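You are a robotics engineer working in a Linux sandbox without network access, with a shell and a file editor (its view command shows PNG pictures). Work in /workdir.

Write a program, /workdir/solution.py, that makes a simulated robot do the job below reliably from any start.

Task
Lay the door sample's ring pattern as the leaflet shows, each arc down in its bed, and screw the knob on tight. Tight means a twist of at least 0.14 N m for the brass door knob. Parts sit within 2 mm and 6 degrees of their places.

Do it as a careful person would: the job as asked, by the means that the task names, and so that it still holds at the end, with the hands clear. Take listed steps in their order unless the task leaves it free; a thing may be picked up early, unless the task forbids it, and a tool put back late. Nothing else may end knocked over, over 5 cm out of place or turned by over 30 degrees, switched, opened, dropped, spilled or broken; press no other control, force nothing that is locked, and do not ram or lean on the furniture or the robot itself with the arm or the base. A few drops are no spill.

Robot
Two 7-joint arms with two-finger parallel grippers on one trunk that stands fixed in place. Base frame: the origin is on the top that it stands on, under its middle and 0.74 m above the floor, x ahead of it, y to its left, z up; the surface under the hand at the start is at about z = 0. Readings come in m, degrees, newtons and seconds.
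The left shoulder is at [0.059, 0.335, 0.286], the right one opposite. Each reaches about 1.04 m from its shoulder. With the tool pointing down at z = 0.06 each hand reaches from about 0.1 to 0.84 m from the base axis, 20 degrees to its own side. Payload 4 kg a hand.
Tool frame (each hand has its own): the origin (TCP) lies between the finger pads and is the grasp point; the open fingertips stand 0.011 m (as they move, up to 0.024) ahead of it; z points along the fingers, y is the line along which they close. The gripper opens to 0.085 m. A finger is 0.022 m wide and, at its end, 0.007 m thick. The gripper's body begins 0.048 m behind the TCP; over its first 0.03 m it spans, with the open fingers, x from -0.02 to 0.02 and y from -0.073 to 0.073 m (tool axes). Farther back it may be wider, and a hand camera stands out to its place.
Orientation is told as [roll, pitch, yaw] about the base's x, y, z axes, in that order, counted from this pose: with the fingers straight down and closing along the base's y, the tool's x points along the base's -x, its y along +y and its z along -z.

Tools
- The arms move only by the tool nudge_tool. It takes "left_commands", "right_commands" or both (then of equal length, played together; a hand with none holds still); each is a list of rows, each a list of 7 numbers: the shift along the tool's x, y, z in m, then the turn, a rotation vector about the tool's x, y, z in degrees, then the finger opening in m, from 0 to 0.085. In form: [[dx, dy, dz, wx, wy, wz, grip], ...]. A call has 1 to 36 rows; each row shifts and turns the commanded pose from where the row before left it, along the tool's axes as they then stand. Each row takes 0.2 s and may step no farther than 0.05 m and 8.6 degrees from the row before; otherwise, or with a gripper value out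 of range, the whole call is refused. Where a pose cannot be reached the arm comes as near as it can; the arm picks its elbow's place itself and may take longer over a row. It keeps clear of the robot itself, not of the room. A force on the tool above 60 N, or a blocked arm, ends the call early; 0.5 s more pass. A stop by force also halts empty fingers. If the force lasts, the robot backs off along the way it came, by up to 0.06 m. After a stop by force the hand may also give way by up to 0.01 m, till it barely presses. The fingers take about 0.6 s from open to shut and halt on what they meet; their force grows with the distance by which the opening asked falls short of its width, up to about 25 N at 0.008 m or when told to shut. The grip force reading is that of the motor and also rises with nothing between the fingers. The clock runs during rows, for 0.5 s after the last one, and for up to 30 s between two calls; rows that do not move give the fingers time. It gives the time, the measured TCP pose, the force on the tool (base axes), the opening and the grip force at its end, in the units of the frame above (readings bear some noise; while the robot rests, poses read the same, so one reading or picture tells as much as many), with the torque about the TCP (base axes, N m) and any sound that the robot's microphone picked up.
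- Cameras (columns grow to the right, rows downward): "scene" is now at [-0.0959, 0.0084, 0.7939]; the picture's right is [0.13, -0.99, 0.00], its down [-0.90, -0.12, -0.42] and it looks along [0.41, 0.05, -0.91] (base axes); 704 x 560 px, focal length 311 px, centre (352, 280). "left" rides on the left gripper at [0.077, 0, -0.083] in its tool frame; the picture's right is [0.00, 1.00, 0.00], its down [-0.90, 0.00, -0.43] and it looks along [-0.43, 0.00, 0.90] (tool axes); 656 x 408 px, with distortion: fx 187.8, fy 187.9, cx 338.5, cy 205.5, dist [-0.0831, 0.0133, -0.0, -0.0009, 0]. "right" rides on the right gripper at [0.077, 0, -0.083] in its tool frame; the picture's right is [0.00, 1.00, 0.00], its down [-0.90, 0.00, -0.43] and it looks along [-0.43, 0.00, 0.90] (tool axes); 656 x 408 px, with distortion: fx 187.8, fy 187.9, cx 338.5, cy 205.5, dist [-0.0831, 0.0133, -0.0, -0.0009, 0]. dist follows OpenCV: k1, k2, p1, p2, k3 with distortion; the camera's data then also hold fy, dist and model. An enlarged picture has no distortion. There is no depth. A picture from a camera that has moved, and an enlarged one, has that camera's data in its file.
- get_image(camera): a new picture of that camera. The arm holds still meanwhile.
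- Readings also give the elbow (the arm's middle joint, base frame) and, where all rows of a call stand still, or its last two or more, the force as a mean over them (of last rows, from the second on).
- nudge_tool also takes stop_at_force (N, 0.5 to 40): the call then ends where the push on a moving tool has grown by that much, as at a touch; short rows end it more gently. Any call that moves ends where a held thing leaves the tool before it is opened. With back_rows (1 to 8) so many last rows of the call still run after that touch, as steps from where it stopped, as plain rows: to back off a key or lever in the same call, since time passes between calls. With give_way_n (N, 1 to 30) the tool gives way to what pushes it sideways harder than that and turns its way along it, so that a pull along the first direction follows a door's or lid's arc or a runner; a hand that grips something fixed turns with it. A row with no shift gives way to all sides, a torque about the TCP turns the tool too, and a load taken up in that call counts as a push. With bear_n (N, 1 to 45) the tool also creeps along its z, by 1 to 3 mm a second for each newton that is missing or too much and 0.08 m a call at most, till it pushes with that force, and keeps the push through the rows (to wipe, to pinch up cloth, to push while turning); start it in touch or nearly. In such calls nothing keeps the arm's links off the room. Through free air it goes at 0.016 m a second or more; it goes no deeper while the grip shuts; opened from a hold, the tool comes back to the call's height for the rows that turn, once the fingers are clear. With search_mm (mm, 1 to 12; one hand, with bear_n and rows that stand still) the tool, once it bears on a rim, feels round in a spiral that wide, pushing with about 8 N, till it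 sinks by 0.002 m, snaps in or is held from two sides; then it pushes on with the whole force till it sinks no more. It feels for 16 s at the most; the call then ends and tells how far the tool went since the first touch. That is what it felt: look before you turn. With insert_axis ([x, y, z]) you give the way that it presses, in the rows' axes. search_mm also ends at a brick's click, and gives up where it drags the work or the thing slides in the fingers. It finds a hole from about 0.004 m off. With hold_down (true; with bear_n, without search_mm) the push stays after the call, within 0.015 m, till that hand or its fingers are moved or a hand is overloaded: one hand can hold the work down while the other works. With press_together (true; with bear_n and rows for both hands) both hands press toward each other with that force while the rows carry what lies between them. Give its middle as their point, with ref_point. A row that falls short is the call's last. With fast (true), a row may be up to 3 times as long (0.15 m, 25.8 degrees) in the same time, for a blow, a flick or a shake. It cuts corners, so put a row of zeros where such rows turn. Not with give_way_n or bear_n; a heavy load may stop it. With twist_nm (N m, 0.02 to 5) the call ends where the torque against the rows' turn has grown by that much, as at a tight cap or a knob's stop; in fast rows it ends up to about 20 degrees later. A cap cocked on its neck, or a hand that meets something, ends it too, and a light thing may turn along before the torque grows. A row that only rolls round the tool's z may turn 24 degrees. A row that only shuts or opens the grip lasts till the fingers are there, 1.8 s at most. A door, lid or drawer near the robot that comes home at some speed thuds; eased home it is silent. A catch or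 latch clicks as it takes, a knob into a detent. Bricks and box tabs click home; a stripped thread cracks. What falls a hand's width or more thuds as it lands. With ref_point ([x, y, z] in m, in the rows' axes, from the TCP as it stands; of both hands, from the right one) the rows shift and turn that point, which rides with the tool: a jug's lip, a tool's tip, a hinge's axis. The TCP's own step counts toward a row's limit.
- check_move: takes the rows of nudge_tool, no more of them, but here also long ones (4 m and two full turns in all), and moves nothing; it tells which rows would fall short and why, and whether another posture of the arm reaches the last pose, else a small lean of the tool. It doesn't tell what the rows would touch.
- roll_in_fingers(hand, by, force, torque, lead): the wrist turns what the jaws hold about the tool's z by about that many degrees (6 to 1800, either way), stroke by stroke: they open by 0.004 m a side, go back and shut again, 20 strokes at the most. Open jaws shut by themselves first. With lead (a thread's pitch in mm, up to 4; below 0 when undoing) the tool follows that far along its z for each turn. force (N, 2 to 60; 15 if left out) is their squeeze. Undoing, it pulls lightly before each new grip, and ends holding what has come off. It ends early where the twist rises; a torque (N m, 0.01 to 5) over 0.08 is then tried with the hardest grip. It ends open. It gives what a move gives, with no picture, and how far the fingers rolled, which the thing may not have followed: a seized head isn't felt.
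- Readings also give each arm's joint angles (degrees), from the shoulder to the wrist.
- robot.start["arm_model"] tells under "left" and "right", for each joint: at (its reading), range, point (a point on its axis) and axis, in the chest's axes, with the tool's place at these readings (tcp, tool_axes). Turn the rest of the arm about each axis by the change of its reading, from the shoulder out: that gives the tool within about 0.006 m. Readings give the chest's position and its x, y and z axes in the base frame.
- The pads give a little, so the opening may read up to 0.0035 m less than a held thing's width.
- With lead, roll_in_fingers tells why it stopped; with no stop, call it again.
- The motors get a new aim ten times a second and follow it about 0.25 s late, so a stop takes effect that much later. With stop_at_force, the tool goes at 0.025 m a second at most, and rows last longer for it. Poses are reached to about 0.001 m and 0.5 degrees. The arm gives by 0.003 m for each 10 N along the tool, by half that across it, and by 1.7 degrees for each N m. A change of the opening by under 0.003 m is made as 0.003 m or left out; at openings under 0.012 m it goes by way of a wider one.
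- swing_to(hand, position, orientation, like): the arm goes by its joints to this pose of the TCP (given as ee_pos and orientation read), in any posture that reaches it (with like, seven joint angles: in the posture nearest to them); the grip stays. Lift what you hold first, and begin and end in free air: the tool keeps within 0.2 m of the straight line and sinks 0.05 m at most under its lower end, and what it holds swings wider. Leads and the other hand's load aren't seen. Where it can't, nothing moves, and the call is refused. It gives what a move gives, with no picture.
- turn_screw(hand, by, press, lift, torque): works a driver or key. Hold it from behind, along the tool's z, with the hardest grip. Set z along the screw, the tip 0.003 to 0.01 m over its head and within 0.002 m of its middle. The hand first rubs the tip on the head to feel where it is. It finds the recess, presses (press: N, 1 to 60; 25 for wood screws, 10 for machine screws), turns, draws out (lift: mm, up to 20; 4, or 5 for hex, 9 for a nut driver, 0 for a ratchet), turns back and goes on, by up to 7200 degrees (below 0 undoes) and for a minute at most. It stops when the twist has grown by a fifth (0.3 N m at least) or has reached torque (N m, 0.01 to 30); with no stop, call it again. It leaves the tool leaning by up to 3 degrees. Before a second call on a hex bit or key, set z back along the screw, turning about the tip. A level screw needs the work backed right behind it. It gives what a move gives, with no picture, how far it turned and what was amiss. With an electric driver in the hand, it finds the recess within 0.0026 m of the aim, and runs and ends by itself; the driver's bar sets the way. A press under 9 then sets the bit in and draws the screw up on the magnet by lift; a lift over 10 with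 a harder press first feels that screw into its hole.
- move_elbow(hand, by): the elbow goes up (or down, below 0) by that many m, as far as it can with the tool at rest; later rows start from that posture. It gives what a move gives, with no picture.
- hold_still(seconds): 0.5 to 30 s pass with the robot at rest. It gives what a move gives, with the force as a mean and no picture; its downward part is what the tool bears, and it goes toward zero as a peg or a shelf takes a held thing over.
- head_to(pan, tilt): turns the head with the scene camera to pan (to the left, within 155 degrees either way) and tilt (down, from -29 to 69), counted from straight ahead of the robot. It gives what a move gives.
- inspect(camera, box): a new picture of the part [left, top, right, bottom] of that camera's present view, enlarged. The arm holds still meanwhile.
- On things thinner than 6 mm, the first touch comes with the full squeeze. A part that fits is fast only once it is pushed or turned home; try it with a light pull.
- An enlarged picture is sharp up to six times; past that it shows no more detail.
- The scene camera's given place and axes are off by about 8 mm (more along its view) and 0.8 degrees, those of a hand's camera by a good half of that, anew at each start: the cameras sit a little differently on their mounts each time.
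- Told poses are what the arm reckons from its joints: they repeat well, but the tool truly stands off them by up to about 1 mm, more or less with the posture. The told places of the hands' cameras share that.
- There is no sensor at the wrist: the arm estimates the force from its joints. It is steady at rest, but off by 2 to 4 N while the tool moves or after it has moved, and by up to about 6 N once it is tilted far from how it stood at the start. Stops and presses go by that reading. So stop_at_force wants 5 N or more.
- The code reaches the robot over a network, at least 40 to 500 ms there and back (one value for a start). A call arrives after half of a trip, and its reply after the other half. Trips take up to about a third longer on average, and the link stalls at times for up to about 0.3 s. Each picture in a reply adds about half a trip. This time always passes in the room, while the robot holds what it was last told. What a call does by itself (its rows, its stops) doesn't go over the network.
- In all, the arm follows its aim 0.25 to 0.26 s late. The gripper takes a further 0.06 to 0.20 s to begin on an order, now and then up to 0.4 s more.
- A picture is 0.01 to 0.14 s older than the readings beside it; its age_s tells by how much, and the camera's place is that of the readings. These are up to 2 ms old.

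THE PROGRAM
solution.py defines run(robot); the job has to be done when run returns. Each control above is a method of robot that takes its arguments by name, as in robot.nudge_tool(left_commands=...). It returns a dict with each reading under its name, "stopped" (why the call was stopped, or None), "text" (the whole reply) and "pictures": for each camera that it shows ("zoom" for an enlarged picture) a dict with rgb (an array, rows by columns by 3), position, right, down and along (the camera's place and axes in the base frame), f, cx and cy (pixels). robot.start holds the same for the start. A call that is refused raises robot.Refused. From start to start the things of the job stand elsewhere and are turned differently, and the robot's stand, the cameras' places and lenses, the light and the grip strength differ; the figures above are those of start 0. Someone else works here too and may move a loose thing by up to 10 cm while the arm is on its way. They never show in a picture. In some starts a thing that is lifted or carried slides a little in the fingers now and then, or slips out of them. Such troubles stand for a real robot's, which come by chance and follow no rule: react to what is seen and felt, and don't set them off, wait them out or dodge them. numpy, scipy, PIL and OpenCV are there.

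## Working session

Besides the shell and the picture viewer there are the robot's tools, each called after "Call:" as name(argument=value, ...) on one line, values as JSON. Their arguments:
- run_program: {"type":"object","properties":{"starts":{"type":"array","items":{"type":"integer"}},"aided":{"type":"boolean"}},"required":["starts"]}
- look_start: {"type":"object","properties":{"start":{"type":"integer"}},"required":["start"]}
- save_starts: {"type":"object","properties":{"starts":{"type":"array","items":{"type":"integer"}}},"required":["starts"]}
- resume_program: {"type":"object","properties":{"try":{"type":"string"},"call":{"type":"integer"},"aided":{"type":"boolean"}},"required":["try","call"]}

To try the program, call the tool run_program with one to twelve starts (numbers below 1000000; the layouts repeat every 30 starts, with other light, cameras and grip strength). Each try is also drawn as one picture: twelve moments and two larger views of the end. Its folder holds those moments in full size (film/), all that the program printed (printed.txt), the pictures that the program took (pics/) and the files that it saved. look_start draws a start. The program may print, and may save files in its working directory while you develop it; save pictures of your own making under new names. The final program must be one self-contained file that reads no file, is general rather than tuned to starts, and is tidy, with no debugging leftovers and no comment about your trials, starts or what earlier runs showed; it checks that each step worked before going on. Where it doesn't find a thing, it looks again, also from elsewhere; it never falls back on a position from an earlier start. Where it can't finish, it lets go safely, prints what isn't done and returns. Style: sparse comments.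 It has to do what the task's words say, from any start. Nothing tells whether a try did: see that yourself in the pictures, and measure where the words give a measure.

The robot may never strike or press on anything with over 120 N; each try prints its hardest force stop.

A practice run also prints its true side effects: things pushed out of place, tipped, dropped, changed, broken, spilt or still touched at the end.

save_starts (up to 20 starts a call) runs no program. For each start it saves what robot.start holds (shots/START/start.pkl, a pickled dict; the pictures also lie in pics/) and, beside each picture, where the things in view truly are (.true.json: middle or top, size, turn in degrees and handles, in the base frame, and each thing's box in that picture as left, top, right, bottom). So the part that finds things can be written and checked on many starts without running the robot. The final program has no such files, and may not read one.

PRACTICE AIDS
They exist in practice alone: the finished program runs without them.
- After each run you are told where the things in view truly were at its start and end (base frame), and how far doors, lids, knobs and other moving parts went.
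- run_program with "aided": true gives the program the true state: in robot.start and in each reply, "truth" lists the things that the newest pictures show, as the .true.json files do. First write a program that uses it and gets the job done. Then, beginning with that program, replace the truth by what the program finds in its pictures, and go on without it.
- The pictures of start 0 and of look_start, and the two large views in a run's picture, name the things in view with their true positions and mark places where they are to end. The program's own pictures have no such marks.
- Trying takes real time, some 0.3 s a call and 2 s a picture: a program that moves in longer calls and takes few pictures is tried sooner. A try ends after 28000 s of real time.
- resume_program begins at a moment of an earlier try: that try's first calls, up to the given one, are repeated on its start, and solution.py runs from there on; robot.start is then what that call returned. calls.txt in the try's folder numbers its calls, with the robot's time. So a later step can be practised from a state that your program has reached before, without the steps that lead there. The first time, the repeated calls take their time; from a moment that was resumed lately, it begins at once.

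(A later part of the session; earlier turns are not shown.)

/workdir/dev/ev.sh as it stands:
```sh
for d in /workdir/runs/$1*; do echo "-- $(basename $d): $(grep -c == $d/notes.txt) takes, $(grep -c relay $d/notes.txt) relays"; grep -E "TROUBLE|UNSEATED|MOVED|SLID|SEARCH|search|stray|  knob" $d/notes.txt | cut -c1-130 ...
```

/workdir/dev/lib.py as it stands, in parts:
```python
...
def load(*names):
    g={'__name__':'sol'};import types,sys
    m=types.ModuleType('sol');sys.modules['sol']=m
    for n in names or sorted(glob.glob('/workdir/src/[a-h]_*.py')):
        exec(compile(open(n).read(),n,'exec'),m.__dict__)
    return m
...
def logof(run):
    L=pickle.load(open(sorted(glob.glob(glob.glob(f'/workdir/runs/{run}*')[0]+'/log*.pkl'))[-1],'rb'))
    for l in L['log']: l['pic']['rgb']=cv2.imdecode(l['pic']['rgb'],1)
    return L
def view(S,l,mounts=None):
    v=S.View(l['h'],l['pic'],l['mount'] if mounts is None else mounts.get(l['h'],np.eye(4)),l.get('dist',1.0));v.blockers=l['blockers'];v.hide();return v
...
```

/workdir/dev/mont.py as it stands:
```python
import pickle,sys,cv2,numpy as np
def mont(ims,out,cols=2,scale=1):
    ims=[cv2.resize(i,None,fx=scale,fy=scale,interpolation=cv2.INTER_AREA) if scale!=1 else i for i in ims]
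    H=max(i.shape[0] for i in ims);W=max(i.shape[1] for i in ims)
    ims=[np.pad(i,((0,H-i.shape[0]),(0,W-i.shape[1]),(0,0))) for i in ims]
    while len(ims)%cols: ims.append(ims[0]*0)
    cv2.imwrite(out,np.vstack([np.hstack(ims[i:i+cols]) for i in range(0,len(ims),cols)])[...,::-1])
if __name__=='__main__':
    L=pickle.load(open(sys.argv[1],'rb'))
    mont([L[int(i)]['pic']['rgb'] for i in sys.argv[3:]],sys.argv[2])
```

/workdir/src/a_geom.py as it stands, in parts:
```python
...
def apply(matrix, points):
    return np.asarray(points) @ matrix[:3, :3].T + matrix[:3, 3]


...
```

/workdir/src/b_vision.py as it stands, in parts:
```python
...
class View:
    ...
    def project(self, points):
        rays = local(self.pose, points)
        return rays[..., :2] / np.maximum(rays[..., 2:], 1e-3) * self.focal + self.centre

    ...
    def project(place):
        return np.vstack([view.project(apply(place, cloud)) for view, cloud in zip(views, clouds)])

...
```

Call:
run_program(starts=[48,49,60,61,62,63,64,65], aided=true)

```text
start 48: the program ran to its end; ended at 925 s after 417 calls; force stops 0; side effects: none; picture: runs/031_start48/film.png
truly, at the start (base frame, m): cream inner arc middle [0.216, -0.396, 0.007], turned -4.0 degrees; teal inner arc middle [0.316, -0.486, 0.007], turned -160.0 degrees; gold middle arc middle [0.45, -0.556, 0.007], turned -1.0 degrees; cream middle arc middle [0.074, -0.178, 0.007], turned 13.0 degrees; gold middle arc middle [0.35, -0.367, 0.007], turned -144.0 degrees; cream middle arc middle [0.528, -0.451, 0.007], turned 25.0 degrees; teal outer arc middle [0.093, 0.136, 0.007], turned -117.0 degrees; gold outer arc middle [0.306, 0.234, 0.007], turned 142.0 degrees; teal outer arc middle [0.447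, 0.202, 0.007], turned -79.0 degrees; gold outer arc middle [0.34, 0.438, 0.007], turned -2.0 degrees; cream corner arc middle [0.195, 0.073, 0.007], turned -162.0 degrees; cream corner arc middle [0.617, 0.187, 0.007], turned 85.0 degrees; cream corner arc middle [0.31, 0.111, 0.007], turned -17.0 degrees; cream corner arc middle [0.572, 0.256, 0.007], turned -82.0 degrees; brass door knob middle [0.249, -0.589, 0.019], turned -52.0 degrees; door sample leaflet middle [0.62, -0.115, 0.133], turned -92.0 degrees
truly, at the end (base frame, m): cream inner arc middle [0.381, -0.1, 0.025], turned -90.0 degrees; teal inner arc middle [0.339, -0.099, 0.025], turned 90.0 degrees; gold middle arc middle [0.401, -0.059, 0.025], turned -45.0 degrees; cream middle arc middle [0.319, -0.058, 0.025], turned 45.0 degrees; gold middle arc middle [0.319, -0.141, 0.025], turned 135.0 degrees; cream middle arc middle [0.401, -0.141, 0.025], turned -135.0 degrees; teal outer arc middle [0.299, -0.161, 0.025], turned 135.0 degrees; gold outer arc middle [0.299, -0.038, 0.025], turned 45.0 degrees; teal outer arc middle [0.422, -0.039, 0.025], turned -45.0 degrees; gold outer arc middle [0.421, -0.161, 0.025], turned -135.0 degrees; cream corner arc middle [0.461, 0.002, 0.025], turned 135.0 degrees; cream corner arc middle [0.259, -0.2, 0.025], turned -44.0 degrees; cream corner arc middle [0.461, -0.201, 0.025], turned 45.0 degrees; cream corner arc middle [0.259, 0.001, 0.025], turned -135.0 degrees; brass door knob middle [0.36, -0.1, 0.037], turned -46.0 degrees

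start 49: the program ran to its end; ended at 919 s after 413 calls; force stops 0; side effects: none; picture: runs/031_start49/film.png
truly, at the start (base frame, m): cream inner arc middle [0.309, -0.186, 0.007], turned 36.0 degrees; teal inner arc middle [0.408, -0.327, 0.007], turned -77.0 degrees; gold middle arc middle [0.168, 0.042, 0.007], turned -48.0 degrees; cream middle arc middle [0.497, -0.118, 0.007], turned 59.0 degrees; gold middle arc middle [0.335, -0.083, 0.007], turned 10.0 degrees; cream middle arc middle [0.176, -0.099, 0.007], turned -81.0 degrees; teal outer arc middle [0.287, 0.346, 0.007], turned 101.0 degrees; gold outer arc middle [0.395, 0.348, 0.007], turned -81.0 degrees; teal outer arc middle [0.485, 0.376, 0.007], turned -95.0 degrees; gold outer arc middle [0.328, 0.546, 0.007], turned -139.0 degrees; cream corner arc middle [0.443, 0.49, 0.007], turned -173.0 degrees; cream corner arc middle [0.214, 0.197, 0.007], turned 91.0 degrees; cream corner arc middle [0.568, 0.39, 0.007], turned 68.0 degrees; cream corner arc middle [0.183, 0.356, 0.007], turned -83.0 degrees; brass door knob middle [0.42, -0.183, 0.019], turned 36.0 degrees; door sample leaflet middle [0.657, 0.092, 0.133], turned -88.0 degrees
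truly, at the end (base frame, m): cream inner arc middle [0.381, 0.1, 0.025], turned -90.0 degrees; teal inner arc middle [0.339, 0.1, 0.025], turned 90.0 degrees; gold middle arc middle [0.319, 0.059, 0.025], turned 136.0 degrees; cream middle arc middle [0.319, 0.141, 0.025], turned 45.0 degrees; gold middle arc middle [0.401, 0.141, 0.025], turned -45.0 degrees; cream middle arc middle [0.401, 0.059, 0.025], turned -135.0 degrees; teal outer arc middle [0.421, 0.162, 0.025], turned -45.0 degrees; gold outer arc middle [0.421, 0.039, 0.025], turned -135.0 degrees; teal outer arc middle [0.299, 0.039, 0.025], turned 135.0 degrees; gold outer arc middle [0.299, 0.162, 0.025], turned 45.0 degrees; cream corner arc middle [0.461, 0.201, 0.025], turned 136.0 degrees; cream corner arc middle [0.259, -0.001, 0.025], turned -45.0 degrees; cream corner arc middle [0.461, -0.001, 0.025], turned 45.0 degrees; cream corner arc middle [0.259, 0.201, 0.025], turned -135.0 degrees; brass door knob middle [0.36, 0.1, 0.037], turned 110.0 degrees

start 60: the program ran to its end; ended at 982 s after 458 calls; force stops 0; side effects: none; picture: runs/031_start60/film.png
truly, at the start (base frame, m): cream inner arc middle [0.208, -0.43, 0.007], turned -31.0 degrees; teal inner arc middle [0.325, -0.379, 0.007], turned 160.0 degrees; gold middle arc middle [0.439, -0.443, 0.007], turned -167.0 degrees; cream middle arc middle [0.199, -0.273, 0.007], turned 76.0 degrees; gold middle arc middle [0.442, -0.219, 0.007], turned -72.0 degrees; cream middle arc middle [0.516, -0.089, 0.007], turned 77.0 degrees; teal outer arc middle [0.268, 0.242, 0.007], turned -89.0 degrees; gold outer arc middle [0.06, 0.17, 0.007], turned -87.0 degrees; teal outer arc middle [0.593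, 0.408, 0.007], turned 47.0 degrees; gold outer arc middle [0.344, 0.267, 0.007], turned -103.0 degrees; cream corner arc middle [0.397, 0.403, 0.007], turned 127.0 degrees; cream corner arc middle [0.122, 0.041, 0.007], turned -89.0 degrees; cream corner arc middle [0.475, 0.251, 0.007], turned -21.0 degrees; brass door knob middle [0.319, -0.202, 0.019], turned -48.0 degrees; door sample leaflet middle [0.659, 0.027, 0.133], turned -91.0 degrees
truly, at the end (base frame, m): cream inner arc middle [0.381, 0.0, 0.025], turned -90.0 degrees; teal inner arc middle [0.339, 0.0, 0.025], turned 90.0 degrees; gold middle arc middle [0.319, -0.041, 0.025], turned 135.0 degrees; cream middle arc middle [0.401, -0.041, 0.025], turned -135.0 degrees; gold middle arc middle [0.401, 0.041, 0.025], turned -45.0 degrees; cream middle arc middle [0.319, 0.042, 0.025], turned 45.0 degrees; teal outer arc middle [0.421, 0.062, 0.025], turned -45.0 degrees; gold outer arc middle [0.298, 0.061, 0.025], turned 45.0 degrees; teal outer arc middle [0.299, -0.061, 0.025], turned 135.0 degrees; gold outer arc middle [0.421, -0.061, 0.025], turned -135.0 degrees; cream corner arc middle [0.461, 0.102, 0.025], turned 135.0 degrees; cream corner arc middle [0.259, -0.101, 0.025], turned -45.0 degrees; cream corner arc middle [0.461, -0.101, 0.025], turned 45.0 degrees; cream corner arc middle [0.259, 0.101, 0.025], turned -135.0 degrees; brass door knob middle [0.36, 0.0, 0.037], turned 1.0 degrees

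start 61: the program ran to its end; ended at 916 s after 404 calls; force stops 0; side effects: none; picture: runs/031_start61/film.png
truly, at the start (base frame, m): cream inner arc middle [0.238, -0.235, 0.007], turned 145.0 degrees; teal inner arc middle [0.143, 0.022, 0.007], turned -3.0 degrees; gold middle arc middle [0.364, -0.135, 0.007], turned 82.0 degrees; cream middle arc middle [0.234, -0.137, 0.007], turned 33.0 degrees; gold middle arc middle [0.31, -0.379, 0.007], turned -21.0 degrees; cream middle arc middle [0.491, -0.216, 0.007], turned -152.0 degrees; teal outer arc middle [0.084, 0.187, 0.007], turned -139.0 degrees; gold outer arc middle [0.397, 0.347, 0.007], turned -81.0 degrees; teal outer arc middle [0.476, 0.354, 0.007], turned -92.0 degrees; gold outer arc middle [0.312, 0.442, 0.007], turned 101.0 degrees; cream corner arc middle [0.222, 0.314, 0.007], turned 159.0 degrees; cream corner arc middle [0.534, 0.543, 0.007], turned -48.0 degrees; cream corner arc middle [0.529, 0.346, 0.007], turned -82.0 degrees; cream corner arc middle [0.424, 0.517, 0.007], turned -55.0 degrees; brass door knob middle [0.185, -0.342, 0.019], turned 8.0 degrees; door sample leaflet middle [0.659, 0.1, 0.133], turned -90.0 degrees
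truly, at the end (base frame, m): cream inner arc middle [0.382, 0.1, 0.025], turned -90.0 degrees; teal inner arc middle [0.339, 0.1, 0.025], turned 91.0 degrees; gold middle arc middle [0.401, 0.141, 0.025], turned -45.0 degrees; cream middle arc middle [0.402, 0.059, 0.025], turned -135.0 degrees; gold middle arc middle [0.319, 0.059, 0.025], turned 135.0 degrees; cream middle arc middle [0.319, 0.141, 0.025], turned 45.0 degrees; teal outer arc middle [0.421, 0.162, 0.025], turned -45.0 degrees; gold outer arc middle [0.421, 0.038, 0.025], turned -135.0 degrees; teal outer arc middle [0.298, 0.039, 0.025], turned 135.0 degrees; gold outer arc middle [0.299, 0.161, 0.025], turned 45.0 degrees; cream corner arc middle [0.259, 0.201, 0.025], turned -135.0 degrees; cream corner arc middle [0.461, -0.001, 0.025], turned 45.0 degrees; cream corner arc middle [0.461, 0.201, 0.025], turned 135.0 degrees; cream corner arc middle [0.259, -0.001, 0.025], turned -45.0 degrees; brass door knob middle [0.36, 0.1, 0.037], turned 147.0 degrees

start 62: the program ran to its end; ended at 1027 s after 415 calls; force stops 0; side effects: none; picture: runs/031_start62/film.png
truly, at the start (base frame, m): cream inner arc middle [0.186, -0.37, 0.007], turned -66.0 degrees; teal inner arc middle [0.394, -0.645, 0.007], turned -38.0 degrees; gold middle arc middle [0.334, -0.448, 0.007], turned -15.0 degrees; cream middle arc middle [0.56, -0.59, 0.007], turned 62.0 degrees; gold middle arc middle [0.18, -0.546, 0.007], turned -82.0 degrees; cream middle arc middle [0.463, -0.481, 0.007], turned 21.0 degrees; teal outer arc middle [0.372, 0.001, 0.007], turned -7.0 degrees; gold outer arc middle [0.541, 0.073, 0.007], turned -163.0 degrees; teal outer arc middle [0.471,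 0.195, 0.007], turned -8.0 degrees; gold outer arc middle [0.097, 0.098, 0.007], turned 100.0 degrees; cream corner arc middle [0.4, 0.12, 0.007], turned -162.0 degrees; cream corner arc middle [0.555, 0.292, 0.007], turned 130.0 degrees; cream corner arc middle [0.234, 0.297, 0.007], turned 47.0 degrees; cream corner arc middle [0.282, 0.156, 0.007], turned 149.0 degrees; brass door knob middle [0.323, -0.548, 0.019], turned -10.0 degrees; door sample leaflet middle [0.659, -0.2, 0.133], turned -90.0 degrees
truly, at the end (base frame, m): cream inner arc middle [0.381, -0.2, 0.025], turned -90.0 degrees; teal inner arc middle [0.339, -0.2, 0.025], turned 90.0 degrees; gold middle arc middle [0.401, -0.159, 0.025], turned -45.0 degrees; cream middle arc middle [0.401, -0.241, 0.025], turned -135.0 degrees; gold middle arc middle [0.319, -0.241, 0.025], turned 135.0 degrees; cream middle arc middle [0.319, -0.159, 0.025], turned 45.0 degrees; teal outer arc middle [0.299, -0.261, 0.025], turned 135.0 degrees; gold outer arc middle [0.421, -0.261, 0.025], turned -135.0 degrees; teal outer arc middle [0.421, -0.139, 0.025], turned -45.0 degrees; gold outer arc middle [0.299, -0.138, 0.025], turned 45.0 degrees; cream corner arc middle [0.259, -0.099, 0.025], turned -135.0 degrees; cream corner arc middle [0.259, -0.301, 0.025], turned -46.0 degrees; cream corner arc middle [0.461, -0.301, 0.025], turned 46.0 degrees; cream corner arc middle [0.461, -0.099, 0.025], turned 135.0 degrees; brass door knob middle [0.36, -0.2, 0.037], turned -56.0 degrees

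start 63: the program ran to its end; ended at 970 s after 415 calls; force stops 0; side effects: none; picture: runs/031_start63/film.png
truly, at the start (base frame, m): cream inner arc middle [0.188, -0.352, 0.007], turned -86.0 degrees; teal inner arc middle [0.323, -0.328, 0.007], turned 110.0 degrees; gold middle arc middle [0.168, -0.182, 0.007], turned -22.0 degrees; cream middle arc middle [0.143, -0.043, 0.007], turned -91.0 degrees; gold middle arc middle [0.32, -0.214, 0.007], turned -97.0 degrees; cream middle arc middle [0.439, -0.226, 0.007], turned 137.0 degrees; teal outer arc middle [0.476, 0.383, 0.007], turned -40.0 degrees; gold outer arc middle [0.305, 0.21, 0.007], turned -167.0 degrees; teal outer arc middle [0.553, 0.27, 0.007], turned 174.0 degrees; gold outer arc middle [0.187, 0.355, 0.007], turned 73.0 degrees; cream corner arc middle [0.33, 0.374, 0.007], turned 115.0 degrees; cream corner arc middle [0.508, 0.514, 0.007], turned -180.0 degrees; cream corner arc middle [0.311, 0.462, 0.007], turned -170.0 degrees; cream corner arc middle [0.274, 0.316, 0.007], turned -1.0 degrees; brass door knob middle [0.516, -0.053, 0.019], turned 85.0 degrees; door sample leaflet middle [0.657, -0.009, 0.133], turned -92.0 degrees
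truly, at the end (base frame, m): cream inner arc middle [0.381, 0.001, 0.025], turned -90.0 degrees; teal inner arc middle [0.339, 0.0, 0.025], turned 90.0 degrees; gold middle arc middle [0.319, -0.041, 0.025], turned 135.0 degrees; cream middle arc middle [0.401, -0.041, 0.025], turned -135.0 degrees; gold middle arc middle [0.401, 0.042, 0.025], turned -45.0 degrees; cream middle arc middle [0.319, 0.041, 0.025], turned 45.0 degrees; teal outer arc middle [0.422, 0.062, 0.025], turned -45.0 degrees; gold outer arc middle [0.422, -0.061, 0.025], turned -135.0 degrees; teal outer arc middle [0.299, -0.061, 0.025], turned 135.0 degrees; gold outer arc middle [0.299, 0.062, 0.025], turned 45.0 degrees; cream corner arc middle [0.259, 0.101, 0.025], turned -135.0 degrees; cream corner arc middle [0.461, -0.101, 0.025], turned 45.0 degrees; cream corner arc middle [0.259, -0.101, 0.025], turned -45.0 degrees; cream corner arc middle [0.461, 0.101, 0.025], turned 135.0 degrees; brass door knob middle [0.36, 0.0, 0.037], turned -169.0 degrees

start 64: the program ran to its end; ended at 889 s after 397 calls; force stops 0; side effects: none; picture: runs/031_start64/film.png
truly, at the start (base frame, m): cream inner arc middle [0.218, -0.113, 0.007], turned -97.0 degrees; teal inner arc middle [0.386, -0.405, 0.007], turned -128.0 degrees; gold middle arc middle [0.134, -0.198, 0.007], turned -130.0 degrees; cream middle arc middle [0.301, -0.287, 0.007], turned 114.0 degrees; gold middle arc middle [0.466, -0.214, 0.007], turned -1.0 degrees; cream middle arc middle [0.389, -0.101, 0.007], turned -157.0 degrees; teal outer arc middle [0.276, 0.358, 0.007], turned -93.0 degrees; gold outer arc middle [0.384, 0.35, 0.007], turned 105.0 degrees; teal outer arc middle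 [0.37, 0.537, 0.007], turned -136.0 degrees; gold outer arc middle [0.123, 0.14, 0.007], turned -93.0 degrees; cream corner arc middle [0.147, 0.257, 0.007], turned 178.0 degrees; cream corner arc middle [0.207, 0.571, 0.007], turned -80.0 degrees; cream corner arc middle [0.484, 0.316, 0.007], turned -94.0 degrees; cream corner arc middle [0.553, 0.413, 0.007], turned 140.0 degrees; brass door knob middle [0.5, -0.017, 0.019], turned 137.0 degrees; door sample leaflet middle [0.655, 0.112, 0.133], turned -92.0 degrees
truly, at the end (base frame, m): cream inner arc middle [0.381, 0.101, 0.025], turned -90.0 degrees; teal inner arc middle [0.339, 0.1, 0.025], turned 90.0 degrees; gold middle arc middle [0.319, 0.059, 0.025], turned 135.0 degrees; cream middle arc middle [0.319, 0.141, 0.025], turned 45.0 degrees; gold middle arc middle [0.401, 0.141, 0.025], turned -45.0 degrees; cream middle arc middle [0.401, 0.059, 0.025], turned -135.0 degrees; teal outer arc middle [0.299, 0.039, 0.025], turned 135.0 degrees; gold outer arc middle [0.298, 0.161, 0.025], turned 45.0 degrees; teal outer arc middle [0.421, 0.161, 0.025], turned -45.0 degrees; gold outer arc middle [0.421, 0.039, 0.025], turned -135.0 degrees; cream corner arc middle [0.259, 0.201, 0.025], turned -136.0 degrees; cream corner arc middle [0.259, 0.0, 0.025], turned -45.0 degrees; cream corner arc middle [0.461, -0.001, 0.025], turned 45.0 degrees; cream corner arc middle [0.461, 0.201, 0.025], turned 135.0 degrees; brass door knob middle [0.36, 0.1, 0.037], turned 51.0 degrees

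start 65: the program ran to its end; ended at 1117 s after 466 calls; force stops 0; side effects: none; picture: runs/031_start65/film.png
truly, at the start (base frame, m): cream inner arc middle [0.447, -0.297, 0.007], turned 177.0 degrees; teal inner arc middle [0.179, -0.355, 0.007], turned 58.0 degrees; gold middle arc middle [0.342, -0.097, 0.007], turned -159.0 degrees; cream middle arc middle [0.13, 0.036, 0.007], turned -76.0 degrees; gold middle arc middle [0.155, -0.121, 0.007], turned -23.0 degrees; cream middle arc middle [0.477, -0.169, 0.007], turned -26.0 degrees; teal outer arc middle [0.175, 0.341, 0.007], turned 60.0 degrees; gold outer arc middle [0.581, 0.487, 0.007], turned 46.0 degrees; teal outer arc middle [0.396, 0.498, 0.007], turned 16.0 degrees; gold outer arc middle [0.304, 0.36, 0.007], turned -72.0 degrees; cream corner arc middle [0.274, 0.63, 0.007], turned 81.0 degrees; cream corner arc middle [0.37, 0.64, 0.007], turned 154.0 degrees; cream corner arc middle [0.277, 0.248, 0.007], turned 14.0 degrees; cream corner arc middle [0.455, 0.3, 0.007], turned 145.0 degrees; brass door knob middle [0.309, -0.344, 0.019], turned 47.0 degrees; door sample leaflet middle [0.648, 0.121, 0.133], turned -92.0 degrees
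truly, at the end (base frame, m): cream inner arc middle [0.381, 0.1, 0.025], turned -90.0 degrees; teal inner arc middle [0.339, 0.1, 0.025], turned 90.0 degrees; gold middle arc middle [0.401, 0.142, 0.025], turned -45.0 degrees; cream middle arc middle [0.319, 0.142, 0.025], turned 45.0 degrees; gold middle arc middle [0.319, 0.058, 0.025], turned 135.0 degrees; cream middle arc middle [0.401, 0.059, 0.025], turned -135.0 degrees; teal outer arc middle [0.299, 0.039, 0.025], turned 135.0 degrees; gold outer arc middle [0.421, 0.039, 0.025], turned -135.0 degrees; teal outer arc middle [0.421, 0.161, 0.025], turned -45.0 degrees; gold outer arc middle [0.299, 0.162, 0.025], turned 45.0 degrees; cream corner arc middle [0.259, 0.0, 0.025], turned -44.0 degrees; cream corner arc middle [0.461, 0.0, 0.025], turned 44.0 degrees; cream corner arc middle [0.259, 0.201, 0.025], turned -135.0 degrees; cream corner arc middle [0.461, 0.201, 0.025], turned 135.0 degrees; brass door knob middle [0.36, 0.1, 0.037], turned -47.0 degrees
```

```bash
cd /workdir; sh dev/ev.sh 031 | cut -c1-600; grep -E "blocked|arm was stopped|SECOND" runs/031*/notes.txt; grep -h "roll" runs/031_start6[0-2]/notes.txt; ls runs/031_start60 runs/031_start60/film
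```

```text
-- 031_start48: 18 takes, 2 relays
MOVED #22|MOVED #39|  knob 0.84 -0.0 -0.2 0.4 0.2 -0.3 0.0 #132
-- 031_start49: 17 takes, 2 relays
  knob 0.83 -0.1 -0.2 0.2 0.1 -0.2 -0.0 #130
-- 031_start60: 19 takes, 3 relays
TROUBLE the door's beds weren't made out 533.2 #94|  knob 0.85 0.2 -0.0 0.1 -0.1 0.0 -0.0 #140
-- 031_start61: 16 takes, 1 relays
  knob 0.83 -0.0 0.1 0.2 0.3 0.0 0.0 #130
-- 031_start62: 16 takes, 1 relays
  knob 0.85 0.0 -0.1 0.4 -0.0 -0.2 0.0 #130
-- 031_start63: 16 takes, 1 relays
SLID #33|SLID #34|search cream middle arc #47|SLID #80|  knob 0.86 -0.1 -0.2 0.2 0.0 0.0 0.0 #133
-- 031_start64: 16 takes, 1 relays
  knob 0.83 0.2 -0.0 0.2 0.0 -0.3 -0.0 #126
-- 031_start65: 19 takes, 4 relays
SLID #49|  knob 0.85 0.1 -0.2 0.2 0.2 -0.6 -0.0 #142
runs/031_start61/notes.txt:SECOND gold middle arc #113
runs/031_start65/notes.txt:SECOND cream corner arc #129
  roll [ 3.598e-01 -3.000e-04  6.560e-02] 930.0 None #136
  roll [ 3.60e-01 -1.00e-04  6.42e-02] 730.0 None #136
  roll [0.36   0.0005 0.0632] 502.0 the twist at the wrist rose to the torque asked for #136
  roll [0.3603 0.0004 0.0628] 12.0 the twist at the wrist rose to the torque asked for #136
  roll [0.36   0.1003 0.0651] 930.0 None #126
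  roll [0.3599 0.1005 0.0645] 720.0 None #126
  roll [0.3596 0.0998 0.0631] 502.0 the twist at the wrist rose to the torque asked for #126
  roll [0.3598 0.0998 0.0628] 2.0 the twist at the wrist rose to the torque asked for #126
  roll [ 0.3597 -0.2002  0.0649] 950.0 None #126
  roll [ 0.36   -0.2     0.0633] 720.0 None #126
  roll [ 0.3598 -0.1999  0.0621] 476.0 the twist at the wrist rose to the torque asked for #126
  roll [ 0.3601 -0.1994  0.0621] 1.0 the twist at the wrist rose to the torque asked for #126
runs/031_start60:
calls.txt
film
film.png
log.pkl
notes.txt
pics
printed.txt
solution.py

runs/031_start60/film:
00_0s.png
01_31s.png
02_69s.png
03_94s.png
04_153s.png
05_199s.png
06_299s.png
07_377s.png
08_520s.png
09_643s.png
10_888s.png
11_982s.png
```

View /workdir/runs/031_start65/film.png

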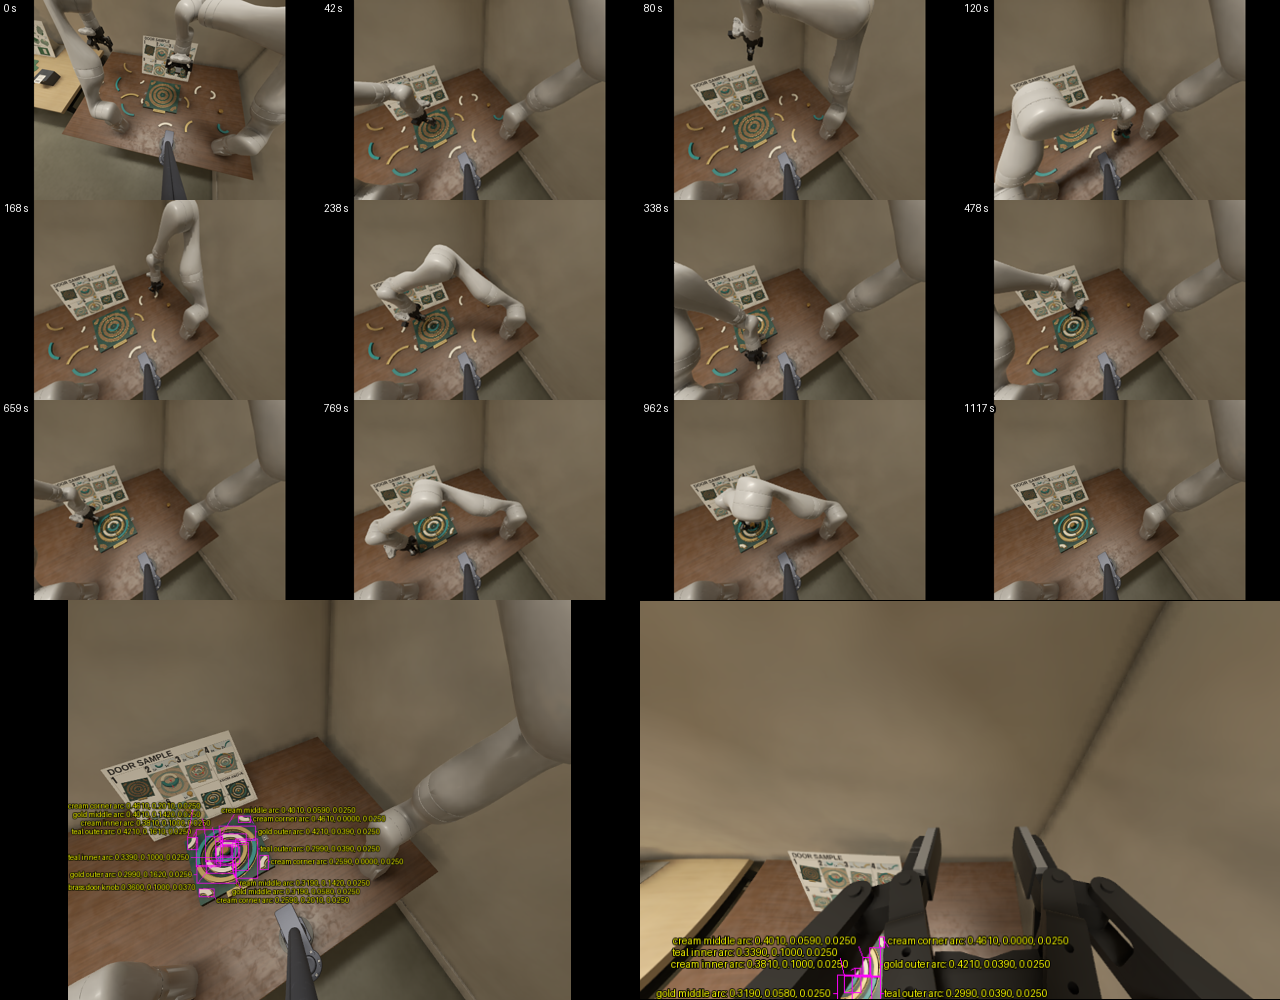

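```bash
cd /workdir; grep -n -B8 -A8 "TROUBLE" runs/031_start60/notes.txt | cut -c1-150; cat dev/lib.py; grep -h "  door" runs/031*/notes.txt | awk '{printf "%.2f %d %d\n",$2/$3,$2,$3}' | sort -n | head -12
```

```text
133-  check gold outer arc 0.86 [-0.3 -0.3 -0.2] 0.9 #89
134-== cream corner arc left 0.6 direct 0 False 512.1 #89
135-width cream corner arc 0.0179 0.0175 25.9 moved 0.0047 #91
136-gripped 1.0 0.3 -0.6 -0.0 -0.0 0.0 -3.4 #92
137-  held 0.87 -0.1 -0.3 -0.0 0.0 0.0 -1.1 #93
138-  door 69 100 0.0 -0.9 -1.5 -0.1 0.1 0.3 #93
139-  held 0.98 0.1 -0.6 -0.0 0.0 0.0 -1.2 #94
140-  door 37 62 -0.4 -0.4 -1.4 -0.1 0.1 0.1 #94
141:TROUBLE the door's beds weren't made out 533.2 #94
142-== cream corner arc left 0.3 direct 0 False 545.6 #95
143-width cream corner arc 0.0179 0.0175 24.9 moved 0.0008 #97
144-gripped 0.95 -0.9 0.1 -0.0 0.0 0.0 -0.4 #98
145-  held 0.85 1.3 0.5 -0.0 0.0 0.0 -1.0 #99
146-  door 68 89 1.3 -1.3 -0.3 -0.1 0.1 -0.0 #99
147-  held 0.88 1.5 -0.1 -0.0 -0.0 0.0 -1.3 #100
148-  door 52 72 0.3 -1.0 -1.1 -0.1 0.2 0.3 #100
149-  seat False 0.8 -0.6 -4.0 -0.0 0.1 0.3 [1.7, -0.5, 2.7] #100
import glob,pickle,json,numpy as np,cv2,time
from mont import mont
def load(*names):
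    g={'__name__':'sol'};import types,sys
    m=types.ModuleType('sol');sys.modules['sol']=m
    for n in names or sorted(glob.glob('/workdir/src/[a-h]_*.py')):
        exec(compile(open(n).read(),n,'exec'),m.__dict__)
    return m
def truth(s):
    T={}
    for c in ['scene','left','right']:
        for t in json.load(open(f'/workdir/shots/{s%30}/pics/000_{c}.true.json'))['things']: T[(t['name'],tuple(t['centre']))]=t
    return list(T.values())
def draw(S,v,rgb,parts,scale=1):
    im=cv2.resize(rgb,None,fx=scale,fy=scale,interpolation=cv2.INTER_CUBIC)
    for p in parts:
        e=S.knob_edges() if p.kind=='knob' else S.arc_edges(p.kind)
        for u in v.project(S.apply(p.pose,e[0])): cv2.circle(im,tuple((((u+.5)*scale-.5)*16).astype(int)),10,(255,0,0),-1,cv2.LINE_AA,4)
    return im
def logof(run):
    L=pickle.load(open(sorted(glob.glob(glob.glob(f'/workdir/runs/{run}*')[0]+'/log*.pkl'))[-1],'rb'))
    for l in L['log']: l['pic']['rgb']=cv2.imdecode(l['pic']['rgb'],1)
    return L
def view(S,l,mounts=None):
    v=S.View(l['h'],l['pic'],l['mount'] if mounts is None else mounts.get(l['h'],np.eye(4)),l.get('dist',1.0));v.blockers=l['blockers'];v.hide();return v
def mm(S,a,b): return (S.between(a,b)*np.r_[[1e3]*3,[1/S.DEG]*3]).round(1)
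def dots(v,rgb,P,ok=None,scale=1,col=(255,0,0)):
    im=cv2.resize(rgb,None,fx=scale,fy=scale,interpolation=cv2.INTER_CUBIC) if scale!=1 else rgb.copy()
    scale=im.shape[1]/v.hidden.shape[1]
    for i,u in enumerate(v.project(P)):
        if abs(u).max()<5000: cv2.circle(im,tuple((((u+.5)*scale-.5)*16).astype(int)),12,col if ok is None or not ok[i] else (0,255,0),-1,cv2.LINE_AA,4)
    return im
def part_of(S,t):
    if 'knob' in t['name']: return S.Part('knob','brass',S.flat(*t['centre'][:2],S.KNOB_HEIGHT))
    c,k,_=t['name'].split();off=(S.arc_edges(k,clear=0)[0][:,0].min()+.0075)/2
    return S.Part(k,c,S.flat(*t['centre'][:2],t['centre'][2]+.007,(t['yaw']+90)*S.DEG)@S.flat(-off))
import types
def world(S,s,door):
    D=S.DEG;st=pickle.load(open(f'/workdir/shots/{s}/start.pkl','rb'));T=truth(s);room=S.Room()
    rig=S.Rig(types.SimpleNamespace(start=st),room);P=S.Planner(rig)
    t=[t for t in T if 'leaf' in t['name']][0];room.leaflet=S.flat(*t['centre'][:2],0,(t['yaw']+90)*D)@S.flat(-.0965)
    room.door=S.flat(*door);room.loose=[part_of(S,t) for t in T if 'leaf' not in t['name']]
    return room,rig,P
def plot(S,room,centre,half=.15,px=420):
    im=np.full((px,px,3),255,np.uint8);f=lambda P:np.int32((px/2-(np.asarray(P)[:,1::-1]-centre[::-1])/half*px/2))
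    cv2.fillConvexPoly(im,f(S.apply(room.door,[(a*.13,b*.13,0) for a,b in((1,1),(1,-1),(-1,-1),(-1,1))])),(90,160,90))
    cv2.fillConvexPoly(im,f(S.apply(room.door,[(a,b*.046,0) for a,b in((-.13,1),(-.13,-1),(-.156,-1),(-.156,1))])),(200,160,90))
    cv2.fillConvexPoly(im,f(S.apply(room.door,[(a*.012,b*.154,0) for a,b in((1,1),(1,-1),(-1,-1),(-1,1))])),(120,120,120))
    cv2.fillConvexPoly(im,cv2.convexHull(f(S.apply(room.leaflet,S.leaflet_corners()))),(200,200,200))
    for p in room.loose:
        for q in p.slices(): cv2.fillConvexPoly(im,cv2.convexHull(f(q)),(0,0,200))
    for c in((0,0),(.06,.33),(.06,-.33)): cv2.circle(im,tuple(f([c])[0].tolist()),int(.047/half*px/2),(0,0,0),-1)
    cv2.rectangle(im,(0,0),(px-1,px-1),(0,0,0));return im
def groups(G,key):
    out=[];last=-9
    for i,l in enumerate(G):
        if key in l['tag']:
            if i!=last+1 or len(out[-1])>=4 or G[last]['h']!=l['h']: out.append([])
            out[-1].append(i);last=i
    return out
def lookout(S,L,l):
    S.note=lambda *a:None;S.mm=lambda *a:''
    room=S.Room();room.door,room.leaflet=L['door'],L['leaflet']
    room.laid=[S.Part(*p) for p in l['laid']];room.loose=[S.Part(*p) for p in l['loose']]
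    return S.Lookout(types.SimpleNamespace(room=room))
def true_of(S,p,T):
    T=[t for t in T if t['name'].replace('door ','')==p.name]
    if not T: return None,9
    t=min(T,key=lambda t:np.linalg.norm(part_of(S,t).place-p.place));return t,np.linalg.norm(part_of(S,t).place-p.place)
def sub(f,a,b):
    f='/workdir/src/'+f;s=open(f).read();assert s.count(a)==1,(f,a,s.count(a));open(f,'w').write(s.replace(a,b))
0.60 37 62
0.69 562 812
0.69 69 100
0.72 52 72
0.72 637 889
0.73 438 596
0.73 504 693
0.73 550 752
0.73 566 771
0.73 587 802
0.73 593 810
0.73 605 826
```

```bash
cd /workdir; grep -h "  door" runs/02[3-9]*/notes.txt runs/03*/notes.txt | awk '{printf "%d %d %.2f\n",$2,$3,$2/$3}' | sort -n | head -12; grep -h "  door" runs/02[3-9]*/notes.txt runs/03*/notes.txt | wc -l
cat > dev/t61.py <<'E'
from lib import *
S=load()
ims=[]
for run in ['031_start48','031_start49','031_start60','031_start61','031_start62','031_start63','031_start64','031_start65','030_start43']:
    L=logof(run);l=[l for l in L['log'] if 'find_fixtures' in l['tag']][-1]
    v=view(S,l,L['mounts']);lf=L['leaflet']
    up=np.array([S.LEAFLET_LEAN,0,1])
    P=S.apply(lf,[(0,.21,0)+up*.265,(0,-.21,0)+up*.265,(0,-.21,0),(0,.21,0)])
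    px=v.project(P)*l['pic']['rgb'].shape[1]/v.hidden.shape[1]
    W,H=480,340
    M=cv2.getPerspectiveTransform(np.float32(px),np.float32([(0,0),(W,0),(W,H),(0,H)]))
    ims.append(cv2.warpPerspective(l['pic']['rgb'],M,(W,H)))
im=np.vstack([np.hstack(ims[i:i+3]) for i in (0,3,6)])
cv2.imwrite('/workdir/v/leaflets.png',im[...,::-1])
E
cd dev; python t61.py
```

```text
33 51 0.65
37 62 0.60
40 59 0.68
42 63 0.67
46 65 0.71
47 51 0.92
47 64 0.73
49 65 0.75
50 65 0.77
50 65 0.77
51 63 0.81
51 64 0.80
2520
```

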